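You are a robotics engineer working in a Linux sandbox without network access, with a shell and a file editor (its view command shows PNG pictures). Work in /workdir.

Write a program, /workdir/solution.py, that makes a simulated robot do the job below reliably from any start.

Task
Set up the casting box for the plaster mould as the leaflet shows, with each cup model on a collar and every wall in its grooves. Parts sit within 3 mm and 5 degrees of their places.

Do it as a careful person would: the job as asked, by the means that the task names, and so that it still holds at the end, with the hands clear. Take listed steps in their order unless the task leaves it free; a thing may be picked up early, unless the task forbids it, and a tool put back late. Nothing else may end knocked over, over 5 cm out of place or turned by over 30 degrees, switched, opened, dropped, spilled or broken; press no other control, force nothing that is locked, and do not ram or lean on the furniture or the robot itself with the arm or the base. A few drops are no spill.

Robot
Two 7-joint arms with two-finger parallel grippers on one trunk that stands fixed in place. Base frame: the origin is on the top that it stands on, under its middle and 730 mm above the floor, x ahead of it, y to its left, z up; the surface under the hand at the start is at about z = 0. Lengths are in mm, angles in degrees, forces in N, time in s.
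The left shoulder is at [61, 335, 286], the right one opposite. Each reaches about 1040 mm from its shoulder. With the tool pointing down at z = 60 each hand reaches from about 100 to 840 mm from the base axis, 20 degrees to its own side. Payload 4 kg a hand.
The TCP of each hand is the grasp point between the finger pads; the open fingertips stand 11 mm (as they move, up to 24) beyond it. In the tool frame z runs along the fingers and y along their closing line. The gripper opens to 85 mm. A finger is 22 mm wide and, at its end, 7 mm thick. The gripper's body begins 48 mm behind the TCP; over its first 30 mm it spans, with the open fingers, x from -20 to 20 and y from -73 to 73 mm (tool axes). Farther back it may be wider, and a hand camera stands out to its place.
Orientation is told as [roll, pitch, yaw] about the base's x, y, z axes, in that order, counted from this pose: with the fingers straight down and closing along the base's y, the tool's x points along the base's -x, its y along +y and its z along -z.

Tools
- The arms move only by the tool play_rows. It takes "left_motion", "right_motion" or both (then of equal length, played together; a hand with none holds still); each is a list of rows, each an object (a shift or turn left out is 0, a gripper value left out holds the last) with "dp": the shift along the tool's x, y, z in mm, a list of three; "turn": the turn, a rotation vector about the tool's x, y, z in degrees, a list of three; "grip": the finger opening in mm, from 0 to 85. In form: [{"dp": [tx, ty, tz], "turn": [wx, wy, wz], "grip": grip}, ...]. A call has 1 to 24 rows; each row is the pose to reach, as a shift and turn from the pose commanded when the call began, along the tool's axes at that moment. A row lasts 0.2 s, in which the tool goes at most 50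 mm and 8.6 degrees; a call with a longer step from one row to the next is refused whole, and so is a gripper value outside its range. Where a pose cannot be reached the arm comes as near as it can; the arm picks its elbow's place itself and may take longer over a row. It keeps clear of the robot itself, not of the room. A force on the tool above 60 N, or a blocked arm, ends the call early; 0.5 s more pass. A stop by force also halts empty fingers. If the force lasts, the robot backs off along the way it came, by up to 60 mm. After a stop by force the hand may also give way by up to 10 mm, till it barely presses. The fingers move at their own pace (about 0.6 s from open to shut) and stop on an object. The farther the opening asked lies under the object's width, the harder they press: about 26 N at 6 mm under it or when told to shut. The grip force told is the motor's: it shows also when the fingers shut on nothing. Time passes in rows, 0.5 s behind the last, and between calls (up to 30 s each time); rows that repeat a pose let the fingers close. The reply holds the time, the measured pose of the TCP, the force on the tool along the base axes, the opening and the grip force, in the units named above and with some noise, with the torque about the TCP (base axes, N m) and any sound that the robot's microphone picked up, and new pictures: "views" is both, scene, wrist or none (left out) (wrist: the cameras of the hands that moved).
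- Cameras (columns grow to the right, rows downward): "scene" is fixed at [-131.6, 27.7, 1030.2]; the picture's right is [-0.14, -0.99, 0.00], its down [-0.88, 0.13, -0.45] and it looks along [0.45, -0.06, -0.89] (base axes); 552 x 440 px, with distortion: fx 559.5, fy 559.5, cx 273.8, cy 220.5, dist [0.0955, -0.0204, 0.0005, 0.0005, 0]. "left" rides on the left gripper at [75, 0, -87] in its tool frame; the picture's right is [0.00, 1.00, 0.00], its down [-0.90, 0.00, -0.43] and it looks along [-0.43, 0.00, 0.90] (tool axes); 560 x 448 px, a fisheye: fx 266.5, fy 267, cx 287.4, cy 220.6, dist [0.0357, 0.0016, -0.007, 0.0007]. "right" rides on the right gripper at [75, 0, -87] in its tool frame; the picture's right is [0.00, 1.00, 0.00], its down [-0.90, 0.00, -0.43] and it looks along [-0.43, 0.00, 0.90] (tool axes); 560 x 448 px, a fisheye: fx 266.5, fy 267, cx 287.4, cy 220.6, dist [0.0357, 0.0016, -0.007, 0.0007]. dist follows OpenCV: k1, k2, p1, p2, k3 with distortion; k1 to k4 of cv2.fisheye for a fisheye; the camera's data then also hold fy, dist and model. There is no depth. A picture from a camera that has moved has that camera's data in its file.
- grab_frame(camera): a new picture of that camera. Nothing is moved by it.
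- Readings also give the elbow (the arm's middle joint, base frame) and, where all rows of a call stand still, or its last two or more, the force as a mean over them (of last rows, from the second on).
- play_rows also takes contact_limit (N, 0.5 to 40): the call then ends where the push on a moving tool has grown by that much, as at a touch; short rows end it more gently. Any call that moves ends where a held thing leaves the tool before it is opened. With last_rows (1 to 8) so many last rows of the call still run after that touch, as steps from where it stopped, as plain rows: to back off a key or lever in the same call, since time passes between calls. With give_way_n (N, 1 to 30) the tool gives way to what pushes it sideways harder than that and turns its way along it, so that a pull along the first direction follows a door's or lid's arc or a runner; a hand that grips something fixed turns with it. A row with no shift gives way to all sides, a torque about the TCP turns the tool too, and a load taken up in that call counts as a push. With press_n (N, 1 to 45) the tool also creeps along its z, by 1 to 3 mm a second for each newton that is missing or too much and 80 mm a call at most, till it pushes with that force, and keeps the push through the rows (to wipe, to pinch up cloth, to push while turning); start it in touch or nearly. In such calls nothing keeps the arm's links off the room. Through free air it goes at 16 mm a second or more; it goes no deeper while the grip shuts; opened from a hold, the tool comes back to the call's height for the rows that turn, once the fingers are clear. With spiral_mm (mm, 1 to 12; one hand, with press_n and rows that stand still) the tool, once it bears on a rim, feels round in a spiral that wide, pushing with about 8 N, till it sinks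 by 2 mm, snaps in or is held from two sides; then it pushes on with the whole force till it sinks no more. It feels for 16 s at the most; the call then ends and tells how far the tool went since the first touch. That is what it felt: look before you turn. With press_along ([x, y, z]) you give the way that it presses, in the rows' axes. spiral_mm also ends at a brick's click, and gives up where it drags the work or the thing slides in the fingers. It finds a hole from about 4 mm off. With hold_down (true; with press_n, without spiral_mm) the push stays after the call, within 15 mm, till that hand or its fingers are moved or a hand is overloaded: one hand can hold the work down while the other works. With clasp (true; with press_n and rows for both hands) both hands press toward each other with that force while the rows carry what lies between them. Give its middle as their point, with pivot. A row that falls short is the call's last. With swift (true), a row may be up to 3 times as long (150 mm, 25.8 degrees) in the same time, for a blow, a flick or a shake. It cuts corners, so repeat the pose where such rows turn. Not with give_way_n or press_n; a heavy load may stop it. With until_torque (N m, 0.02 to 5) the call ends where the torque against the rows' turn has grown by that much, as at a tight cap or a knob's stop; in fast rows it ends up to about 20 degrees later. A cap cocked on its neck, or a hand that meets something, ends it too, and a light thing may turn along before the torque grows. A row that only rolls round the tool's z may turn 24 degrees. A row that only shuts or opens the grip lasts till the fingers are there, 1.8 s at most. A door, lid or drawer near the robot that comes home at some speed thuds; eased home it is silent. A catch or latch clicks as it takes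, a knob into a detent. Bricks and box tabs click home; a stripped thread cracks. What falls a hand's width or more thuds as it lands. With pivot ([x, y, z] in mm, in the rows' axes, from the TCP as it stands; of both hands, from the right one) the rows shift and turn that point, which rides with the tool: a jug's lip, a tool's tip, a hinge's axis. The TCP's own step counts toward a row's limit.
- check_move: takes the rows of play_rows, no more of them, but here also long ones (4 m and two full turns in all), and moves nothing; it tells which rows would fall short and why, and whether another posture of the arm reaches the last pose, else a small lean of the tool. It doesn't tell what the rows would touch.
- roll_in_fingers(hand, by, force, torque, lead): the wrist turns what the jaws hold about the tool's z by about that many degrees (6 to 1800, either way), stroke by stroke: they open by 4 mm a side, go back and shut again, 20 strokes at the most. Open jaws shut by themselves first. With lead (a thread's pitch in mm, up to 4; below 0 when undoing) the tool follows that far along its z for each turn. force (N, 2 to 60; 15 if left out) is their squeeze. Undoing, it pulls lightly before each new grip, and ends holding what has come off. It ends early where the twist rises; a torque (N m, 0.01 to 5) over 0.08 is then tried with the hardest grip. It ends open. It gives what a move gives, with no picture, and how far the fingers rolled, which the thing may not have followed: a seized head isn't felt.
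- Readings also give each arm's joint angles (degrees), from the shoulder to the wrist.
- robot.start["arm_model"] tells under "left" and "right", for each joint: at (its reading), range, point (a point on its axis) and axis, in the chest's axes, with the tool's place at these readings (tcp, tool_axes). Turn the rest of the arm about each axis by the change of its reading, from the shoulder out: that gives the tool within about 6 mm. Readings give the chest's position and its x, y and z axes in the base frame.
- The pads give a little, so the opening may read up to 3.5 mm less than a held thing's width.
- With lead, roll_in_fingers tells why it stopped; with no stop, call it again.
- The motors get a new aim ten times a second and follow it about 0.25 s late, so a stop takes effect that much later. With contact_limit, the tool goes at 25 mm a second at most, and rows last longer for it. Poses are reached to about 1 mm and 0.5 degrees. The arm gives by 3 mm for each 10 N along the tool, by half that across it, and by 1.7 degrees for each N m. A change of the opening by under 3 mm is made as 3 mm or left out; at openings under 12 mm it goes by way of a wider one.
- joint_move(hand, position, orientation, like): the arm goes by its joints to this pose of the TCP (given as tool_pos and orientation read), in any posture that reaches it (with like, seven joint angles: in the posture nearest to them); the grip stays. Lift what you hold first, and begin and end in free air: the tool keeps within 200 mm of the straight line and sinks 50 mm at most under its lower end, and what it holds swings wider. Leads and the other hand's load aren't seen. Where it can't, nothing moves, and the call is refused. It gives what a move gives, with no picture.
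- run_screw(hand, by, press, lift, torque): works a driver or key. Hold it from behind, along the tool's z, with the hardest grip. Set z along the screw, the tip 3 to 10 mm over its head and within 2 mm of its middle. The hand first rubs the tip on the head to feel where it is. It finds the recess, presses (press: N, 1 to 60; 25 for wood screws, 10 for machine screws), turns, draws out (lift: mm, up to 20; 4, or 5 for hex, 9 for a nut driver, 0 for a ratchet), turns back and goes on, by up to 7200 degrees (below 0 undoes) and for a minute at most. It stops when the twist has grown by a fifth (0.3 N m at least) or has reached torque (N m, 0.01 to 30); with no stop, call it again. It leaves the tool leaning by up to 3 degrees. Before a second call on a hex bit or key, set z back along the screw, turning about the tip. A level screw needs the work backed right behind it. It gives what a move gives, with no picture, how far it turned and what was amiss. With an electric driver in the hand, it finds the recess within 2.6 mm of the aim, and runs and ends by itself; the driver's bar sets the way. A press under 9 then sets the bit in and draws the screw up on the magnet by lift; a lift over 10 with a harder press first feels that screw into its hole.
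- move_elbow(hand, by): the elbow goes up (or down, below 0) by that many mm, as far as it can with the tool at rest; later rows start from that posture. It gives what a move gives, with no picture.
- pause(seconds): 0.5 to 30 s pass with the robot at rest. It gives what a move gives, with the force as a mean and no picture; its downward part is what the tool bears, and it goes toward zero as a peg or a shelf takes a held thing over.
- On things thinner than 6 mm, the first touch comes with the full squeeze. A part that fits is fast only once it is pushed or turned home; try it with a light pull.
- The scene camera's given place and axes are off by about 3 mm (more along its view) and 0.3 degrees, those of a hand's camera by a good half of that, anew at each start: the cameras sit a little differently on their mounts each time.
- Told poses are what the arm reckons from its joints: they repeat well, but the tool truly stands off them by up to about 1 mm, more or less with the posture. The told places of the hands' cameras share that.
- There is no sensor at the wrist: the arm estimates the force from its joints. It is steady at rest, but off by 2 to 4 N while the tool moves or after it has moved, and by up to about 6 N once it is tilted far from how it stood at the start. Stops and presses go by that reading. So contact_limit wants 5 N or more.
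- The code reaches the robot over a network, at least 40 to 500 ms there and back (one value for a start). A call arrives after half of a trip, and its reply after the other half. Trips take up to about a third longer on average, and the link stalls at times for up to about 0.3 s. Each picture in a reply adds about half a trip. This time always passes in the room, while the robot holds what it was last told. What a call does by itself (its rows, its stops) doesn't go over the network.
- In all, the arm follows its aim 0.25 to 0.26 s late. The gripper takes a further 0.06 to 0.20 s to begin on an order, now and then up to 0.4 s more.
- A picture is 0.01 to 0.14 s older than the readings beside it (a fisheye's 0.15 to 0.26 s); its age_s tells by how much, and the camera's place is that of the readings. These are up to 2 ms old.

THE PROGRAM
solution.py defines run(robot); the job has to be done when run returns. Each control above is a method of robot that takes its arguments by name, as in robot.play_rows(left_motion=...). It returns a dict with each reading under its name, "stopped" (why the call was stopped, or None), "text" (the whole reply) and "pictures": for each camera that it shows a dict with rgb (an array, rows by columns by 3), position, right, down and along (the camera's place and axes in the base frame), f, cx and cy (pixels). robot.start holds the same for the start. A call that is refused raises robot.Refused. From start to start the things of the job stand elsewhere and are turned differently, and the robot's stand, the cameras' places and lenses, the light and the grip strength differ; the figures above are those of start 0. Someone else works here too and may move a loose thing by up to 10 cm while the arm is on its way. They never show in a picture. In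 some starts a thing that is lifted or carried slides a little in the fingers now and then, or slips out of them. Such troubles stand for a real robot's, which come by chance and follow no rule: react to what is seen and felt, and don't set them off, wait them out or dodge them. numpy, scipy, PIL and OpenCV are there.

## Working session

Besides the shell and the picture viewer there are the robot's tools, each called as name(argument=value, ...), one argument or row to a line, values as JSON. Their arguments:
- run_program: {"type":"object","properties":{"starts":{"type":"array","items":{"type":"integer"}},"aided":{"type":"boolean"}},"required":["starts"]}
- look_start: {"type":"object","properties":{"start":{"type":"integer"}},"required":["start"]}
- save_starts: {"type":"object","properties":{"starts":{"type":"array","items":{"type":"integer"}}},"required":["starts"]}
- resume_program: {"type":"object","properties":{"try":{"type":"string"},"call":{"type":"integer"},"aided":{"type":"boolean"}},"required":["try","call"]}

Start 0 reads:
time: 0.0
left_tool_pos: [346.6, 146.1, 365.2]
left_orientation: [0.0, 0.0, 0.0]
left_wrist_force: [0.0, 0.0, 0.0]
left_ft_torque: [0.0, 0.0, 0.0]
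left_grip_width: 85.2
left_gripper_force: 0.1
left_joint angles: [10.4, 4.8, -24.2, 91.2, 2.0, 84.4, 145.2]
left_elbow: [93.1, 330.0, 705.1]
right_tool_pos: [384.0, -253.0, 364.6]
right_orientation: [0.0, 0.0, 0.0]
right_wrist_force: [0.0, 0.0, 0.0]
right_ft_torque: [0.0, 0.0, 0.0]
right_grip_width: 85.2
right_gripper_force: 0.0
right_joint angles: [123.1, -28.6, 76.3, 94.7, 27.7, 92.3, 132.6]
right_elbow: [175.9, -488.0, 658.1]
chest position: [0.1, -0.1, 285.7]
chest axes: [[1.0, 0.0004, 0.0], [-0.0004, 1.0, 0.0], [0.0, 0.0, 1.0]]
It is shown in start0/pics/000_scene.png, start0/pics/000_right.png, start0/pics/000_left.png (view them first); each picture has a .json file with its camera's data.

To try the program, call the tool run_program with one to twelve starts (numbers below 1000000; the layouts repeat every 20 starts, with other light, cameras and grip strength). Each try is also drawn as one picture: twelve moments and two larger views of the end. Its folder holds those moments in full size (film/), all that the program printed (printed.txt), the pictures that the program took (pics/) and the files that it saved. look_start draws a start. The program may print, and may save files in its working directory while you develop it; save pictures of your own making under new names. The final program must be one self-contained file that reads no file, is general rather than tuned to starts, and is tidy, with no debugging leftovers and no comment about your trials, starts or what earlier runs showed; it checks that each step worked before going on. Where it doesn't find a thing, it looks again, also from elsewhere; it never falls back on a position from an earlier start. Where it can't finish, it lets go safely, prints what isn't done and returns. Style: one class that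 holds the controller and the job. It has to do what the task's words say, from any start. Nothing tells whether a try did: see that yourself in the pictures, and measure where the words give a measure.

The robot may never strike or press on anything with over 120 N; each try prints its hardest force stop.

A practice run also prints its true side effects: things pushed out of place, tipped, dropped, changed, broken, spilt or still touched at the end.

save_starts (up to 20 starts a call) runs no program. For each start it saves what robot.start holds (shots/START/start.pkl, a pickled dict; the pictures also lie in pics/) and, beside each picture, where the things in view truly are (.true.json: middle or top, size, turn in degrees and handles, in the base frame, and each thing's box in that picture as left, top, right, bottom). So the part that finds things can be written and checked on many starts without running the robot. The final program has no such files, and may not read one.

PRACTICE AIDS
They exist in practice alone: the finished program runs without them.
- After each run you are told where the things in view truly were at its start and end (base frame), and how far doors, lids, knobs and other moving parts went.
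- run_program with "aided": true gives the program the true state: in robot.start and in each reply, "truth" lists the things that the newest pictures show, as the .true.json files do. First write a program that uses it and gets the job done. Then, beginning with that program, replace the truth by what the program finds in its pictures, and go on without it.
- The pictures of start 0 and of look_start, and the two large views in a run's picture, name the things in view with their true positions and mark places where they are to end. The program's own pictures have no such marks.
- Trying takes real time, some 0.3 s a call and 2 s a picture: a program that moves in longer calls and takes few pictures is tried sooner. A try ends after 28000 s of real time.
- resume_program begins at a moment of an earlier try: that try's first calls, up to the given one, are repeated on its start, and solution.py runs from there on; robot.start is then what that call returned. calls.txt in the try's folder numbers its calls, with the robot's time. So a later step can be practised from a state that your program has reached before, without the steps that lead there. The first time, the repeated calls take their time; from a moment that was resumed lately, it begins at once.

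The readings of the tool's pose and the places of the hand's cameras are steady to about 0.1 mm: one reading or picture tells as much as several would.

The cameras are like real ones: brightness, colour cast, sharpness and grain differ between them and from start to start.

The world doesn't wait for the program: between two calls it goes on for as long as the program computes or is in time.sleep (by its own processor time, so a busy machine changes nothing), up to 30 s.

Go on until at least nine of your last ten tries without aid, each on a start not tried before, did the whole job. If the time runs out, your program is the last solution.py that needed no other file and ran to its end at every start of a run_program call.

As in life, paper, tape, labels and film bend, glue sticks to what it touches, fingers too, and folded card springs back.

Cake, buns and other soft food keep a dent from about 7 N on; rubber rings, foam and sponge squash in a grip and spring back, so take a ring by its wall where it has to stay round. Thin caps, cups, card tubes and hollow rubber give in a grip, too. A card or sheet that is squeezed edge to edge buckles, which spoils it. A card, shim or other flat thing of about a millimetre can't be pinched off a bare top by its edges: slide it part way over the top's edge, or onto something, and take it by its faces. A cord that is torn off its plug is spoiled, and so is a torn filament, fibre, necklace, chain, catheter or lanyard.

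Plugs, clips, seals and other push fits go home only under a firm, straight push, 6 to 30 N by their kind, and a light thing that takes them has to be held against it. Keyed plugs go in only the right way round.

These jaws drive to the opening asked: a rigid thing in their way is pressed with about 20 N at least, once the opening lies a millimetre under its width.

```bash
cd /workdir && ls -laR . | head -50 && cat start0/pics/*.json
```

```text
.:
total 16
drwxr-xr-x  4 agent agent 4096 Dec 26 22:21 .
drwxr-xr-x 22 root  root  4096 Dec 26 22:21 ..
drwxr-xr-x  2 agent agent 4096 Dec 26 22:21 pics
drwxr-xr-x  3 agent agent 4096 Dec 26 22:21 start0

./pics:
total 8
drwxr-xr-x 2 agent agent 4096 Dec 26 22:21 .
drwxr-xr-x 4 agent agent 4096 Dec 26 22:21 ..

./start0:
total 12
drwxr-xr-x 3 agent agent 4096 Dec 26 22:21 .
drwxr-xr-x 4 agent agent 4096 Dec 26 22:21 ..
drwxr-xr-x 2 agent agent 4096 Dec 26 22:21 pics

./start0/pics:
total 1044
drwxr-xr-x 2 agent agent   4096 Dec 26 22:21 .
drwxr-xr-x 3 agent agent   4096 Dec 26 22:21 ..
-rw-r--r-- 1 agent agent    267 Jan  1  1970 000_left.json
-rw-r--r-- 1 agent agent 366178 Jan  1  1970 000_left.png
-rw-r--r-- 1 agent agent    268 Jan  1  1970 000_right.json
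-rw-r--r-- 1 agent agent 323532 Jan  1  1970 000_right.png
-rw-r--r-- 1 agent agent    275 Jan  1  1970 000_scene.json
-rw-r--r-- 1 agent agent 354542 Jan  1  1970 000_scene.png
{"position": [271.8, 146.1, 452.0], "right": [-0.0013, 1.0, 0.0011], "down": [0.9032, 0.0007, 0.4291], "along": [0.4291, 0.0015, -0.9032], "f": 266.5, "cx": 287.4, "cy": 220.6, "fy": 267.0, "dist": [0.0357, 0.0016, -0.007, 0.0007], "model": "fisheye", "age_s": 0.226}{"position": [309.4, -252.8, 451.6], "right": [-0.0011, 1.0, 0.0009], "down": [0.9029, 0.0006, 0.4298], "along": [0.4298, 0.0014, -0.9029], "f": 266.5, "cx": 287.4, "cy": 220.6, "fy": 267.0, "dist": [0.0357, 0.0016, -0.007, 0.0007], "model": "fisheye", "age_s": 0.172}{"position": [-131.6, 27.7, 1030.2], "right": [-0.1404, -0.9901, 0.0], "down": [-0.8825, 0.1251, -0.4534], "along": [0.4489, -0.0637, -0.8913], "f": 559.5, "cx": 273.8, "cy": 220.5, "fy": 559.5, "dist": [0.0955, -0.0204, 0.0005, 0.0005, 0], "model": "radial", "age_s": 0.083}
```

View /workdir/start0/pics/000_scene.png

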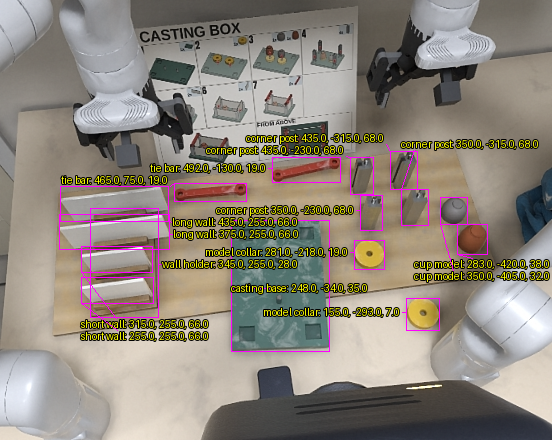

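View /workdir/start0/pics/000_right.png

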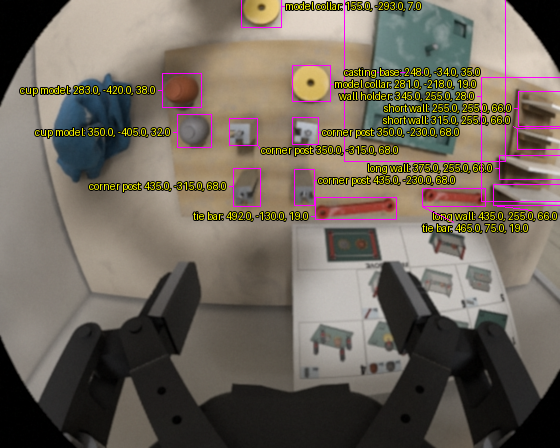

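View /workdir/start0/pics/000_left.png

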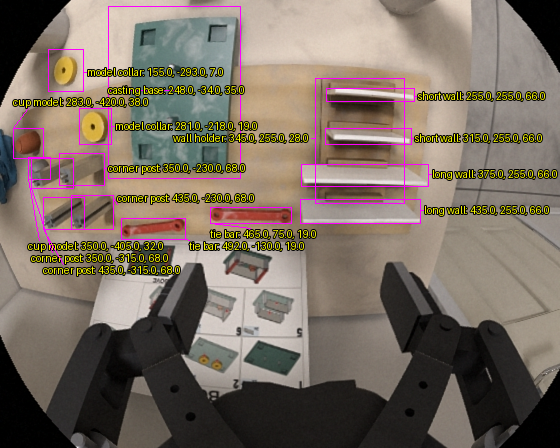

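save_starts(
  starts=[0,1,2,3,4,5,6,7,8,9,10,11,12,13,14,15,16,17,18,19],
)

```text
shots/0: start.pkl, pics/000_scene.true.json, pics/000_right.true.json, pics/000_left.true.json
shots/1: start.pkl, pics/000_scene.true.json, pics/000_right.true.json, pics/000_left.true.json
shots/2: start.pkl, pics/000_scene.true.json, pics/000_right.true.json, pics/000_left.true.json
shots/3: start.pkl, pics/000_scene.true.json, pics/000_right.true.json, pics/000_left.true.json
shots/4: start.pkl, pics/000_scene.true.json, pics/000_right.true.json, pics/000_left.true.json
shots/5: start.pkl, pics/000_scene.true.json, pics/000_right.true.json, pics/000_left.true.json
shots/6: start.pkl, pics/000_scene.true.json, pics/000_right.true.json, pics/000_left.true.json
shots/7: start.pkl, pics/000_scene.true.json, pics/000_right.true.json, pics/000_left.true.json
shots/8: start.pkl, pics/000_scene.true.json, pics/000_right.true.json, pics/000_left.true.json
shots/9: start.pkl, pics/000_scene.true.json, pics/000_right.true.json, pics/000_left.true.json
shots/10: start.pkl, pics/000_scene.true.json, pics/000_right.true.json, pics/000_left.true.json
shots/11: start.pkl, pics/000_scene.true.json, pics/000_right.true.json, pics/000_left.true.json
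shots/12: start.pkl, pics/000_scene.true.json, pics/000_right.true.json, pics/000_left.true.json
shots/13: start.pkl, pics/000_scene.true.json, pics/000_right.true.json, pics/000_left.true.json
shots/14: start.pkl, pics/000_scene.true.json, pics/000_right.true.json, pics/000_left.true.json
shots/15: start.pkl, pics/000_scene.true.json, pics/000_right.true.json, pics/000_left.true.json
shots/16: start.pkl, pics/000_scene.true.json, pics/000_right.true.json, pics/000_left.true.json
shots/17: start.pkl, pics/000_scene.true.json, pics/000_right.true.json, pics/000_left.true.json
shots/18: start.pkl, pics/000_scene.true.json, pics/000_right.true.json, pics/000_left.true.json
shots/19: start.pkl, pics/000_scene.true.json, pics/000_right.true.json, pics/000_left.true.json
```

look_start(
  start=1,
)

```text
time: 0.0
left_tool_pos: [344.2, 151.4, 364.8]
left_orientation: [0.0, 0.0, -0.1]
left_wrist_force: [0.0, 0.0, 0.0]
left_ft_torque: [0.0, 0.0, 0.0]
left_grip_width: 85.1
left_gripper_force: 0.0
left_joint angles: [10.5, 4.1, -23.1, 92.0, 1.6, 84.3, 146.3]
left_elbow: [88.1, 331.2, 705.8]
right_tool_pos: [336.3, -168.9, 364.7]
right_orientation: [0.1, 0.0, 0.0]
right_wrist_force: [0.0, 0.0, 0.0]
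right_ft_torque: [0.0, 0.0, 0.0]
right_grip_width: 85.1
right_gripper_force: 0.1
right_joint angles: [23.9, 1.1, -6.2, 94.8, 0.1, 84.0, 149.9]
right_elbow: [68.9, -332.0, 707.0]
chest position: [0.1, 0.0, 286.0]
chest axes: [[1.0, 0.0, 0.0], [0.0, 1.0, 0.0], [0.0, 0.0, 1.0]]
pictures: runs/002_start1/pics/000_scene.png, runs/002_start1/pics/000_right.png, runs/002_start1/pics/000_left.png
```

```bash
cd /workdir && ls -R shots/0 && cat shots/0/pics/000_scene.true.json && python3 -c "
import pickle
s=pickle.load(open('shots/0/start.pkl','rb'))
for k,v in s.items():
    if k=='pictures':
        for c,p in v.items():
            print(c,{a:(b if a!='rgb' else b.shape) for a,b in p.items()})
    else: print(k,repr(v))
"; nproc; free -g; python3 -c "import cv2,scipy,numpy;print(cv2.__version__,scipy.__version__,numpy.__version__)"; pip list 2>/dev/null
```

```text
shots/0:
pics
start.pkl

shots/0/pics:
000_left.json
000_left.png
000_left.true.json
000_right.json
000_right.png
000_right.true.json
000_scene.json
000_scene.png
000_scene.true.json
{"time_s": 0.0, "things": [{"name": "casting base", "centre": [248.0, -34.0, 35.0], "size": [250.0, 174.0, 48.0], "yaw": -6.0, "tilt": 1, "foot_top_z": [9.0, 61.0], "box": [231, 220, 329, 351]}, {"name": "model collar", "centre": [281.0, -218.0, 19.0], "size": [56.0, 56.0, 14.0], "yaw": 13.0, "tilt": 0, "foot_top_z": [12.0, 26.0], "box": [354, 240, 384, 269]}, {"name": "cup model", "centre": [283.0, -420.0, 38.0], "size": [48.0, 48.0, 51.0], "yaw": -70.0, "tilt": 0, "foot_top_z": [12.0, 63.0], "box": [457, 224, 487, 254]}, {"name": "model collar", "centre": [155.0, -293.0, 7.0], "size": [56.0, 56.0, 14.0], "yaw": -102.0, "tilt": 0, "foot_top_z": [0.0, 14.0], "box": [406, 298, 439, 330]}, {"name": "cup model", "centre": [350.0, -405.0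, 32.0], "size": [48.0, 48.0, 40.0], "yaw": -90.0, "tilt": 0, "foot_top_z": [12.0, 52.0], "box": [440, 197, 467, 224]}, {"name": "corner post", "centre": [350.0, -230.0, 68.0], "size": [26.0, 26.0, 111.0], "yaw": -98.0, "tilt": 0, "foot_top_z": [12.0, 123.0], "box": [360, 195, 382, 230]}, {"name": "corner post", "centre": [350.0, -315.0, 68.0], "size": [26.0, 26.0, 111.0], "yaw": -93.0, "tilt": 0, "foot_top_z": [12.0, 123.0], "box": [401, 189, 428, 225]}, {"name": "corner post", "centre": [435.0, -230.0, 68.0], "size": [26.0, 26.0, 111.0], "yaw": 2.0, "tilt": 0, "foot_top_z": [12.0, 123.0], "box": [350, 157, 373, 194]}, {"name": "corner post", "centre": [435.0, -315.0, 68.0], "size": [26.0, 26.0, 111.0], "yaw": 7.0, "tilt": 0, "foot_top_z": [12.0, 123.0], "box": [390, 151, 417, 189]}, {"name": "long wall", "centre": [435.0, 255.0, 66.0], "size": [182.0, 6.0, 84.0], "yaw": -90.0, "tilt": 0, "foot_top_z": [24.0, 109.0], "box": [60, 186, 168, 221]}, {"name": "long wall", "centre": [375.0, 255.0, 66.0], "size": [182.0, 6.0, 84.0], "yaw": -90.0, "tilt": 0, "foot_top_z": [24.0, 109.0], "box": [59, 214, 169, 249]}, {"name": "short wall", "centre": [315.0, 255.0, 66.0], "size": [106.0, 6.0, 84.0], "yaw": -90.0, "tilt": 0, "foot_top_z": [24.0, 109.0], "box": [81, 246, 152, 272]}, {"name": "short wall", "centre": [255.0, 255.0, 66.0], "size": [106.0, 6.0, 84.0], "yaw": -90.0, "tilt": 0, "foot_top_z": [24.0, 109.0], "box": [81, 277, 153, 303]}, {"name": "tie bar", "centre": [465.0, 75.0, 19.0], "size": [147.0, 23.0, 13.0], "yaw": -92.0, "tilt": 0, "foot_top_z": [12.0, 25.0], "box": [174, 183, 246, 201]}, {"name": "tie bar", "centre": [492.0, -130.0, 19.0], "size": [147.0, 23.0, 13.0], "yaw": -83.0, "tilt": 0, "foot_top_z": [12.0, 25.0], "box": [272, 157, 340, 182]}, {"name": "wall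 holder", "centre": [345.0, 255.0, 28.0], "size": [120.0, 226.0, 32.0], "yaw": -90.0, "tilt": 0, "foot_top_z": [12.0, 44.0], "box": [90, 208, 158, 317]}]}stopped None
text 'time: 0.0\nleft_tool_pos: [346.6, 146.1, 365.2]\nleft_orientation: [0.0, 0.0, 0.0]\nleft_wrist_force: [0.0, 0.0, 0.0]\nleft_ft_torque: [0.0, 0.0, 0.0]\nleft_grip_width: 85.2\nleft_gripper_force: 0.1\nleft_joint angles: [10.4, 4.8, -24.2, 91.2, 2.0, 84.4, 145.2]\nleft_elbow: [93.1, 330.0, 705.1]\nright_tool_pos: [384.0, -253.0, 364.6]\nright_orientation: [0.0, 0.0, 0.0]\nright_wrist_force: [0.0, 0.0, 0.0]\nright_ft_torque: [0.0, 0.0, 0.0]\nright_grip_width: 85.2\nright_gripper_force: 0.0\nright_joint angles: [123.1, -28.6, 76.3, 94.7, 27.7, 92.3, 132.6]\nright_elbow: [175.9, -488.0, 658.1]\nchest position: [0.1, -0.1, 285.7]\nchest axes: [[1.0, 0.0004, 0.0], [-0.0004, 1.0, 0.0], [0.0, 0.0, 1.0]]'
time 0.0
left_tool_pos [346.6, 146.1, 365.2]
left_orientation [0.0, 0.0, 0.0]
left_wrist_force [0.0, 0.0, 0.0]
left_ft_torque [0.0, 0.0, 0.0]
left_grip_width 85.2
left_gripper_force 0.1
left_joint angles [10.4, 4.8, -24.2, 91.2, 2.0, 84.4, 145.2]
left_elbow [93.1, 330.0, 705.1]
right_tool_pos [384.0, -253.0, 364.6]
right_orientation [0.0, 0.0, 0.0]
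right_wrist_force [0.0, 0.0, 0.0]
right_ft_torque [0.0, 0.0, 0.0]
right_grip_width 85.2
right_gripper_force 0.0
right_joint angles [123.1, -28.6, 76.3, 94.7, 27.7, 92.3, 132.6]
right_elbow [175.9, -488.0, 658.1]
chest position [0.1, -0.1, 285.7]
chest axes [[1.0, 0.0004, 0.0], [-0.0004, 1.0, 0.0], [0.0, 0.0, 1.0]]
scene {'position': array([-131.6,   27.7, 1030.2]), 'right': array([-0.1404, -0.9901,  0.    ]), 'down': array([-0.8825,  0.1251, -0.4534]), 'along': array([ 0.4489, -0.0637, -0.8913]), 'f': 559.5, 'cx': 273.8, 'cy': 220.5, 'fy': 559.5, 'dist': array([ 0.0955, -0.0204,  0.0005,  0.0005,  0.    ]), 'model': 'radial', 'age_s': 0.083, 'rgb': (440, 552, 3)}
right {'position': array([ 309.4, -252.8,  451.6]), 'right': array([-1.1e-03,  1.0e+00,  9.0e-04]), 'down': array([9.029e-01, 6.000e-04, 4.298e-01]), 'along': array([ 0.4298,  0.0014, -0.9029]), 'f': 266.5, 'cx': 287.4, 'cy': 220.6, 'fy': 267.0, 'dist': array([ 0.0357,  0.0016, -0.007 ,  0.0007]), 'model': 'fisheye', 'age_s': 0.172, 'rgb': (448, 560, 3)}
left {'position': array([271.8, 146.1, 452. ]), 'right': array([-0.0013,  1.    ,  0.0011]), 'down': array([9.032e-01, 7.000e-04, 4.291e-01]), 'along': array([ 0.4291,  0.0015, -0.9032]), 'f': 266.5, 'cx': 287.4, 'cy': 220.6, 'fy': 267.0, 'dist': array([ 0.0357,  0.0016, -0.007 ,  0.0007]), 'model': 'fisheye', 'age_s': 0.226, 'rgb': (448, 560, 3)}
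arm_model {'left': {'at': [10.41, 4.84, -24.24, 91.21, 2.0, 84.4, 145.21], 'range': [[-175.0, 175.0], [-126.0, 126.0], [-175.0, 175.0], [2.0, 145.0], [-175.0, 175.0], [-117.0, 117.0], [-175.0, 175.0]], 'point': [[60.0, 330.0, -128.3], [61.0, 335.3, 0.0], [79.6, 338.3, 209.7], [93.4, 329.9, 419.5], [260.2, 206.4, 399.3], [346.7, 146.1, 388.9], [346.6, 146.0, 221.5]], 'axis': [[0.0, 0.0, -1.0], [0.1807, 0.9835, 0.0], [0.083, -0.0152, 0.9964], [0.5671, 0.8229, -0.0346], [0.8175, -0.5675, -0.0981], [0.5702, 0.8215, 0.0001], [-0.0004, 0.0004, -1.0]], 'slides': [False, False, False, False, False, False, False], 'tcp': [346.5, 146.1, 79.4], 'tool_axes': [[-1.0, -0.0005, 0.0004], [-0.0005, 1.0, 0.0004], [-0.0004, 0.0004, -1.0]]}, 'right': {'at': [123.15, -28.57, 76.34, 94.67, 27.72, 92.32, 132.64], 'range': [[-175.0, 175.0], [-126.0, 126.0], [-175.0, 175.0], [2.0, 145.0], [-175.0, 175.0], [-117.0, 117.0], [-175.0, 175.0]], 'point': [[60.0, -330.0, -128.3], [64.5, -327.1, 0.0], [124.8, -407.8, 184.8], [175.6, -488.3, 372.5], [312.4, -331.3, 384.1], [383.9, -253.3, 388.4], [383.9, -253.1, 221.0]], 'axis': [[0.0, 0.0, 1.0], [-0.8373, -0.5468, 0.0], [-0.2614, 0.4004, -0.8783], [-0.6644, 0.5854, 0.4646], [-0.6766, -0.7352, -0.0411], [-0.7358, 0.6772, -0.0001], [-0.0006, -0.0004, 1.0]], 'slides': [False, False, False, False, False, False, False], 'tcp': [384.0, -253.1, 78.9], 'tool_axes': [[-1.0, -0.0002, -0.0006], [-0.0002, 1.0, 0.0004], [0.0006, 0.0004, -1.0]]}}
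2
               total        used        free      shared  buff/cache   available
Mem:               3           0           3           0           0           3
Swap:              0           0           0
4.12.0 1.16.1 2.3.5
```

View /workdir/runs/002_start1/pics/000_scene.png

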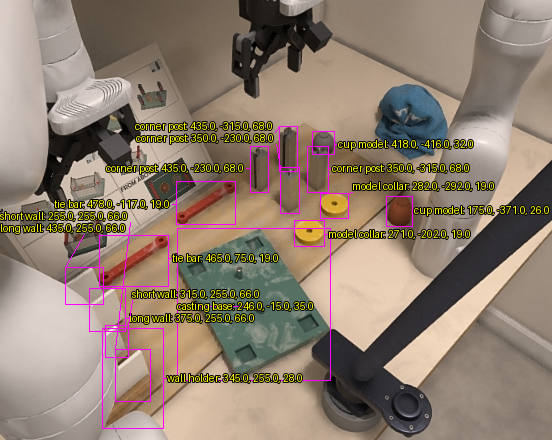

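```bash
cd /workdir && mkdir -p view && cat > sheet.py <<'E'
import pickle,cv2,numpy as np,json
S=[pickle.load(open(f'shots/{i}/start.pkl','rb')) for i in range(20)]
for cam in ['scene','left','right']:
  for h in range(2):
    ims=[]
    for i in range(h*10,h*10+10):
        im=S[i]['pictures'][cam]['rgb'][:,:,::-1].copy()
        im=cv2.resize(im,(500,400),interpolation=cv2.INTER_AREA)
        cv2.putText(im,str(i),(5,25),0,0.9,(0,255,255),2)
        ims.append(im)
    ims+= [np.zeros_like(ims[0])]*2
    cv2.imwrite(f'view/sheet_{cam}{h}.png',np.vstack([np.hstack(ims[r*4:r*4+4]) for r in range(3)]))
for i in range(20):
    s=S[i]
    print(i,s['left_tool_pos'],s['right_tool_pos'],s['left_orientation'],s['right_orientation'],s['chest position'],[ (c,p['rgb'].shape[:2],p['f'],p['model']) for c,p in s['pictures'].items()], s['pictures']['scene']['position'])
    T={}
    for cam in ['scene','left','right']:
        for t in json.load(open(f'shots/{i}/pics/000_{cam}.true.json'))['things']:
            T[(t['name'],tuple(t['centre']))]=t
    print('   ',' | '.join(f"{k[0].split()[-1] if k[0]!='cup model' else 'cup'} {[int(x) for x in t['centre']]} {int(t['yaw'])}"+(f" T{t['tilt']}" if t['tilt'] else '')+(f" {[int(x) for x in t['size']]}" if k[0] in('cup model','casting base') else '') for k,t in sorted(T.items())))
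E
python3 sheet.py
```

```text
0 [346.6, 146.1, 365.2] [384.0, -253.0, 364.6] [0.0, 0.0, 0.0] [0.0, 0.0, 0.0] [0.1, -0.1, 285.7] [('scene', (440, 552), 559.5, 'radial'), ('right', (448, 560), 266.5, 'fisheye'), ('left', (448, 560), 266.5, 'fisheye')] [-131.6   27.7 1030.2]
    base [248, -34, 35] -6 T1 [250, 174, 48] | post [350, -315, 68] -93 | post [350, -230, 68] -98 | post [435, -315, 68] 7 | post [435, -230, 68] 2 | cup [283, -420, 38] -70 [48, 48, 51] | cup [350, -405, 32] -90 [48, 48, 40] | wall [375, 255, 66] -90 | wall [435, 255, 66] -90 | collar [155, -293, 7] -102 | collar [281, -218, 19] 13 | wall [255, 255, 66] -90 | wall [315, 255, 66] -90 | bar [465, 75, 19] -92 | bar [492, -130, 19] -83 | holder [345, 255, 28] -90
1 [344.2, 151.4, 364.8] [336.3, -168.9, 364.7] [0.0, 0.0, -0.1] [0.1, 0.0, 0.0] [0.1, 0.0, 286.0] [('scene', (440, 552), 568.9, 'radial'), ('right', (448, 560), 266.5, 'fisheye'), ('left', (448, 560), 266.5, 'fisheye')] [-178.6  367.8  881.3]
    base [246, -15, 35] -17 T1 [250, 174, 48] | post [350, -315, 68] -93 | post [350, -230, 68] -98 | post [435, -315, 68] 7 | post [435, -230, 68] 2 | cup [175, -371, 26] -54 [48, 48, 51] | cup [418, -416, 32] 40 [48, 48, 40] | wall [375, 255, 66] -90 | wall [435, 255, 66] -90 | collar [271, -202, 19] -84 | collar [282, -292, 19] -151 | wall [255, 255, 66] -90 | wall [315, 255, 66] -90 | bar [465, 75, 19] -92 | bar [478, -117, 19] -93 | holder [345, 255, 28] -90
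2 [351.9, 296.1, 363.9] [371.9, -57.9, 363.9] [0.0, 0.0, 0.0] [0.0, 0.0, -0.1] [-0.2, 0.0, 285.9] [('scene', (440, 552), 516.1, 'radial'), ('right', (448, 560), 266.5, 'fisheye'), ('left', (448, 560), 266.5, 'fisheye')] [ -63.2   19.9 1048.1]
    base [320, 65, 36] -90 [250, 174, 48] | post [350, -215, 68] -93 | post [350, -130, 68] -98 | post [435, -215, 68] 7 | post [435, -130, 68] 2 | cup [230, -336, 38] 0 [48, 48, 51] | cup [323, -311, 32] -18 [48, 48, 40] | wall [375, 355, 66] -90 | wall [435, 355, 66] -90 | collar [202, -214, 17] -155 T21 | collar [260, -130, 19] -90 | wall [255, 355, 66] -90 | wall [315, 355, 66] -90 | bar [465, 175, 19] -92 | bar [486, -87, 19] -99 | holder [345, 355, 28] -90
3 [375.0, 24.6, 234.8] [284.1, -246.6, 292.6] [0.0, 0.0, 0.1] [-0.1, 0.1, 0.1] [-0.1, -0.2, 285.7] [('scene', (440, 552), 580.1, 'radial'), ('right', (448, 560), 266.5, 'fisheye'), ('left', (448, 560), 266.5, 'fisheye')] [-274.1   54.8 1365.8]
    base [211, -79, 36] 58 [250, 174, 48] | post [300, -373, 68] -93 | post [300, -288, 68] -98 | post [385, -373, 68] 7 | post [385, -288, 68] 2 | cup [138, -440, 32] -85 T17 [48, 48, 51] | cup [301, -463, 32] -90 [48, 48, 40] | wall [324, 197, 66] -90 | wall [384, 197, 66] -90 | collar [233, -382, 19] 93 | collar [383, -474, 19] 157 | board [310, -93, 6] -90 | wall [204, 197, 66] -90 | wall [264, 197, 66] -90 | bar [414, 18, 19] -92 | bar [415, -162, 19] -88
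4 [344.2, 152.8, 364.7] [357.7, -119.2, 364.5] [0.0, -0.1, -0.1] [0.0, -0.2, 0.0] [-0.1, -0.0, 285.6] [('scene', (440, 552), 412.9, 'radial'), ('right', (448, 560), 266.5, 'fisheye'), ('left', (448, 560), 266.5, 'fisheye')] [ -64.9   99.3 1078.7]
    base [276, 19, 36] -34 [250, 174, 48] | post [343, -251, 68] -93 | post [343, -166, 68] -98 | post [428, -251, 68] 7 | post [428, -166, 68] 2 | cup [257, -280, 38] 113 [48, 48, 51] | cup [391, -325, 32] -37 [48, 48, 40] | wall [368, 319, 66] -90 | wall [428, 319, 66] -90 | collar [166, -377, 7] 166 | collar [253, -166, 19] -90 | board [353, 29, 6] -90 | wall [248, 319, 66] -90 | wall [308, 319, 66] -90 | bar [458, 139, 19] -92 | bar [484, -143, 19] -97
5 [331.0, 180.1, 264.6] [366.3, -87.1, 365.3] [0.0, -0.2, 0.0] [0.0, -0.1, 0.0] [0.2, 0.1, 285.8] [('scene', (440, 552), 513.7, 'radial'), ('right', (448, 560), 266.5, 'fisheye'), ('left', (448, 560), 266.5, 'fisheye')] [ -68.   -77.7 1026. ]
    base [304, 57, 36] 103 [250, 174, 48] | post [350, -265, 68] -93 | post [350, -180, 68] -98 | post [435, -265, 68] 7 | post [435, -180, 68] 2 | cup [177, -349, 26] 144 [48, 48, 51] | cup [395, -367, 32] -56 [48, 48, 40] | wall [375, 305, 66] -90 | wall [435, 305, 66] -90 | collar [276, -263, 19] -58 | collar [286, -170, 19] 176 | wall [255, 305, 66] -90 | wall [315, 305, 66] -90 | bar [465, -55, 19] -88 | bar [486, 110, 19] -79 | holder [345, 305, 28] -90
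6 [323.0, 192.7, 364.1] [369.8, -68.1, 235.3] [0.0, 0.0, 0.0] [0.0, 0.0, 0.1] [0.1, 0.0, 285.8] [('scene', (440, 552), 512.3, 'radial'), ('right', (448, 560), 266.5, 'fisheye'), ('left', (448, 560), 266.5, 'fisheye')] [  7.3 764.1 724.5]
    base [217, 59, 36] -79 [250, 174, 48] | post [300, -215, 68] -93 | post [300, -130, 68] -98 | post [385, -215, 68] 7 | post [385, -130, 68] 2 | cup [127, -247, 26] 90 [48, 48, 51] | cup [300, -305, 32] -90 [48, 48, 40] | wall [325, 355, 66] -90 | wall [385, 355, 66] -90 | collar [218, -336, 19] 177 | collar [394, -306, 19] 62 | board [310, 65, 6] -90 | wall [205, 355, 66] -90 | wall [265, 355, 66] -90 | bar [375, 155, 19] -72 | bar [415, -5, 19] -88
7 [362.1, 101.9, 364.9] [317.5, -202.1, 336.3] [0.0, 0.0, 0.0] [0.0, -0.1, 0.0] [-0.0, 0.0, 285.8] [('scene', (440, 552), 580.1, 'radial'), ('right', (448, 560), 266.5, 'fisheye'), ('left', (448, 560), 266.5, 'fisheye')] [-168.9  162.7 1355.9]
    base [258, -50, 35] -1 T1 [250, 174, 48] | post [350, -315, 68] -93 | post [350, -230, 68] -98 | post [435, -315, 68] 7 | post [435, -230, 68] 2 | cup [258, -431, 38] -170 [48, 48, 51] | cup [435, -389, 32] 105 [48, 48, 40] | wall [375, 255, 66] -90 | wall [435, 255, 66] -90 | collar [222, -327, 19] -16 | collar [260, -230, 19] -90 | board [360, -35, 6] -90 | wall [255, 255, 66] -90 | wall [315, 255, 66] -90 | bar [393, 124, 19] -173 | bar [488, -257, 19] 80
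8 [352.5, 132.3, 356.9] [350.0, -138.2, 365.0] [0.0, -0.1, 0.0] [0.0, 0.0, 0.0] [0.0, 0.1, 285.8] [('scene', (440, 552), 473.1, 'radial'), ('right', (448, 560), 266.5, 'fisheye'), ('left', (448, 560), 266.5, 'fisheye')] [ -75.9  -96.1 1031. ]
    base [256, 27, 35] 21 T1 [250, 174, 48] | post [350, -265, 68] -93 | post [350, -180, 68] -98 | post [435, -265, 68] 7 | post [435, -180, 68] 2 | cup [179, -273, 26] -67 [48, 48, 51] | cup [423, -360, 32] 70 [48, 48, 40] | wall [375, 305, 66] -90 | wall [435, 305, 66] -90 | collar [263, -389, 19] 19 | collar [279, -182, 19] -11 | board [360, 15, 6] -90 | wall [255, 305, 66] -90 | wall [315, 305, 66] -90 | bar [455, 113, 19] -82 | bar [465, -55, 19] -88
9 [465.9, 280.0, 235.1] [357.6, -117.0, 365.8] [0.0, -0.1, 0.0] [0.0, -0.2, 0.2] [0.1, -0.1, 285.8] [('scene', (440, 552), 474.8, 'radial'), ('right', (448, 560), 266.5, 'fisheye'), ('left', (448, 560), 266.5, 'fisheye')] [  61.1  190.9 1062.1]
    base [253, 37, 36] 115 [250, 174, 48] | post [350, -265, 68] -93 | post [350, -180, 68] -98 | post [435, -265, 68] 7 | post [435, -180, 68] 2 | cup [170, -386, 26] -120 [48, 48, 51] | cup [325, -377, 32] -166 [48, 48, 40] | wall [375, 305, 66] -90 | wall [435, 305, 66] -90 | collar [216, -257, 19] 19 | collar [260, -180, 19] -90 | wall [255, 305, 66] -90 | wall [315, 305, 66] -90 | bar [465, -55, 19] -88 | bar [465, 125, 19] -92 | holder [345, 305, 28] -90
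10 [346.7, 146.9, 349.3] [363.9, -95.1, 365.0] [0.0, 0.0, 0.0] [0.0, 0.0, 0.0] [0.1, 0.0, 285.8] [('scene', (440, 552), 516.5, 'radial'), ('right', (448, 560), 266.5, 'fisheye'), ('left', (448, 560), 266.5, 'fisheye')] [ 58.7 722.8 741.5]
    base [255, 20, 35] 28 T1 [250, 174, 48] | post [350, -265, 68] -93 | post [350, -180, 68] -98 | post [435, -265, 68] 7 | post [435, -180, 68] 2 | cup [170, -360, 26] 123 [48, 48, 51] | cup [332, -374, 32] -4 [48, 48, 40] | wall [375, 305, 66] -90 | wall [435, 305, 66] -90 | collar [226, -251, 19] -32 | collar [441, -356, 19] 7 | wall [255, 305, 66] -90 | wall [315, 305, 66] -90 | bar [465, -55, 19] -88 | bar [465, 125, 19] -92 | holder [345, 305, 28] -90
11 [343.4, 154.1, 364.4] [354.3, -126.7, 364.9] [0.0, 0.1, 0.0] [0.0, 0.0, -0.1] [-0.0, 0.0, 285.9] [('scene', (440, 552), 580.1, 'radial'), ('right', (448, 560), 266.5, 'fisheye'), ('left', (448, 560), 266.5, 'fisheye')] [ -77.3 1057.3  800.4]
    base [341, 12, 36] -90 [250, 174, 48] | post [350, -265, 68] -93 | post [350, -180, 68] -98 | post [435, -265, 68] 7 | post [435, -180, 68] 2 | cup [281, -294, 38] -164 [48, 48, 51] | cup [376, -356, 32] -19 [48, 48, 40] | wall [375, 305, 66] -90 | wall [435, 305, 66] -90 | collar [183, -277, 13] 120 T13 | collar [245, -178, 19] 149 | wall [255, 305, 66] -90 | wall [315, 305, 66] -90 | bar [465, -55, 19] -88 | bar [465, 125, 19] -92 | holder [345, 305, 28] -90
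12 [341.9, 156.1, 363.7] [334.3, -171.8, 363.9] [0.0, 0.0, 0.0] [0.0, 0.0, 0.0] [0.1, 0.2, 285.8] [('scene', (440, 552), 555.6, 'radial'), ('right', (448, 560), 266.5, 'fisheye'), ('left', (448, 560), 266.5, 'fisheye')] [ -36.3  174.6 1004.1]
    base [316, 12, 36] -90 [250, 174, 48] | post [347, -183, 68] -98 | post [348, -268, 68] -93 | post [432, -183, 68] 2 | post [433, -268, 68] 7 | cup [173, -359, 26] 142 [48, 48, 51] | cup [381, -340, 32] -63 [48, 48, 40] | wall [368, 302, 66] -90 | wall [428, 302, 66] -90 | collar [262, -201, 19] 101 | collar [270, -339, 19] 165 | wall [248, 301, 66] -90 | wall [308, 301, 66] -90 | bar [448, -39, 19] -82 | bar [460, 123, 19] -92 | holder [338, 302, 28] -90
13 [328.9, 183.1, 331.5] [364.9, -91.0, 350.8] [0.0, 0.0, -0.1] [0.0, 0.1, 0.0] [-0.1, 0.0, 285.9] [('scene', (440, 552), 247.8, 'radial'), ('right', (448, 560), 266.5, 'fisheye'), ('left', (448, 560), 266.5, 'fisheye')] [-99.3  -0.9 803.8]
    base [268, 43, 35] 23 T1 [250, 174, 48] | post [350, -215, 68] -93 | post [350, -130, 68] -98 | post [435, -215, 68] 7 | post [435, -130, 68] 2 | cup [161, -237, 26] -176 [48, 48, 51] | cup [481, -310, 32] -174 [48, 48, 40] | wall [375, 355, 66] -90 | wall [435, 355, 66] -90 | collar [277, -137, 19] -69 | collar [280, -285, 19] 89 | board [360, 65, 6] -90 | wall [255, 355, 66] -90 | wall [315, 355, 66] -90 | bar [465, -5, 19] -88 | bar [482, 194, 19] -101
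14 [352.5, 413.8, 364.7] [375.4, 20.9, 235.1] [0.0, 0.0, 0.0] [0.0, 0.0, 0.0] [-0.2, -0.1, 285.6] [('scene', (440, 552), 580.1, 'radial'), ('right', (448, 560), 266.5, 'fisheye'), ('left', (448, 560), 266.5, 'fisheye')] [102.1 882.9 633.6]
    base [292, 120, 36] 92 [250, 174, 48] | post [350, -165, 68] -93 | post [350, -80, 68] -98 | post [435, -165, 68] 7 | post [435, -80, 68] 2 | cup [287, -260, 38] -63 [48, 48, 51] | cup [498, -179, 32] 122 [48, 48, 40] | wall [375, 405, 66] -90 | wall [435, 405, 66] -90 | collar [179, -163, 7] -103 | collar [260, -80, 19] -90 | board [360, 115, 6] -90 | wall [255, 405, 66] -90 | wall [315, 405, 66] -90 | bar [465, 45, 19] -88 | bar [465, 225, 19] -92
15 [304.2, 221.6, 315.4] [498.6, -335.8, 244.2] [-0.3, 0.2, 0.3] [-0.1, 0.0, 0.0] [-0.1, -0.1, 285.8] [('scene', (440, 552), 543.0, 'radial'), ('right', (448, 560), 266.5, 'fisheye'), ('left', (448, 560), 266.5, 'fisheye')] [-135.3   98.8 1037.1]
    base [220, 72, 36] -109 [250, 174, 48] | post [300, -215, 68] -93 | post [300, -130, 68] -98 | post [385, -215, 68] 7 | post [385, -130, 68] 2 | cup [144, -326, 33] -115 T24 [48, 48, 51] | cup [393, -322, 32] -100 [48, 48, 40] | wall [325, 355, 66] -90 | wall [385, 355, 66] -90 | collar [210, -220, 19] -90 | collar [222, -122, 19] -5 | wall [205, 355, 66] -90 | wall [265, 355, 66] -90 | bar [415, -5, 19] -88 | bar [415, 175, 19] -92 | holder [295, 355, 28] -90
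16 [368.4, 74.5, 365.6] [366.1, -277.8, 338.5] [-0.1, 0.0, 0.0] [0.0, 0.0, 0.0] [0.0, -0.2, 285.8] [('scene', (440, 552), 528.4, 'radial'), ('right', (448, 560), 266.5, 'fisheye'), ('left', (448, 560), 266.5, 'fisheye')] [ -26.3  -90.4 1051.4]
    base [254, -81, 35] 24 T1 [250, 174, 48] | post [350, -365, 68] -93 | post [350, -280, 68] -98 | post [435, -365, 68] 7 | post [435, -280, 68] 2 | cup [235, -483, 38] -44 [48, 48, 51] | cup [435, -429, 32] 74 [48, 48, 40] | wall [375, 205, 66] -90 | wall [435, 205, 66] -90 | collar [242, -367, 19] -177 | collar [260, -280, 19] -90 | wall [255, 205, 66] -90 | wall [315, 205, 66] -90 | bar [465, -155, 19] -88 | bar [465, 25, 19] -92 | holder [345, 205, 28] -90
17 [356.6, 119.9, 364.9] [362.0, -103.8, 354.7] [0.0, 0.0, 0.0] [0.0, 0.0, -0.1] [0.0, 0.2, 285.8] [('scene', (440, 552), 368.6, 'radial'), ('right', (448, 560), 266.5, 'fisheye'), ('left', (448, 560), 266.5, 'fisheye')] [ -16.7 -169.6 1034. ]
    base [310, 15, 36] 104 [250, 174, 48] | post [349, -279, 68] -93 | post [349, -194, 68] -98 | post [434, -279, 68] 7 | post [434, -194, 68] 2 | cup [192, -376, 33] 180 T23 [48, 48, 51] | cup [371, -349, 32] -73 [48, 48, 40] | wall [377, 291, 66] -90 | wall [437, 291, 66] -90 | collar [218, -294, 19] -149 | collar [265, -202, 19] 88 | board [360, 1, 6] -90 | wall [257, 292, 66] -90 | wall [317, 291, 66] -90 | bar [465, -70, 19] -88 | bar [466, 110, 19] -92
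18 [337.1, 166.6, 365.8] [369.1, -73.0, 365.2] [0.1, 0.0, -0.1] [0.0, 0.0, 0.0] [0.1, 0.1, 285.8] [('scene', (440, 552), 546.3, 'radial'), ('right', (448, 560), 266.5, 'fisheye'), ('left', (448, 560), 266.5, 'fisheye')] [ -90.7   10.2 1044.7]
    base [267, 51, 36] -47 [250, 174, 48] | post [348, -166, 68] -97 | post [349, -251, 68] -92 | post [433, -165, 68] 3 | post [434, -250, 68] 8 | cup [316, -359, 38] -19 [48, 48, 51] | cup [392, -351, 32] 38 [48, 48, 40] | wall [369, 319, 66] -89 | wall [429, 319, 66] -89 | collar [201, -261, 16] -176 T20 | collar [264, -179, 19] -78 | board [357, 29, 6] -89 | wall [249, 318, 66] -89 | wall [309, 318, 66] -89 | bar [447, -61, 19] 90 | bar [461, 140, 19] -91
19 [352.2, 132.4, 364.0] [355.4, -125.1, 363.9] [0.0, 0.0, 0.0] [-0.1, -0.1, 0.0] [-0.1, -0.0, 285.8] [('scene', (440, 552), 345.0, 'radial'), ('right', (448, 560), 266.5, 'fisheye'), ('left', (448, 560), 266.5, 'fisheye')] [ -29.6 -156.4 1064.9]
    base [320, 15, 36] -90 [250, 174, 48] | post [350, -265, 68] -93 | post [350, -180, 68] -98 | post [435, -265, 68] 7 | post [435, -180, 68] 2 | cup [174, -277, 26] 23 [48, 48, 51] | cup [448, -318, 32] 179 [48, 48, 40] | wall [375, 305, 66] -90 | wall [435, 305, 66] -90 | collar [175, -359, 7] 2 | collar [260, -180, 19] -90 | board [360, 15, 6] -90 | wall [255, 305, 66] -90 | wall [315, 305, 66] -90 | bar [447, -57, 19] 95 | bar [465, 125, 19] -92
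```

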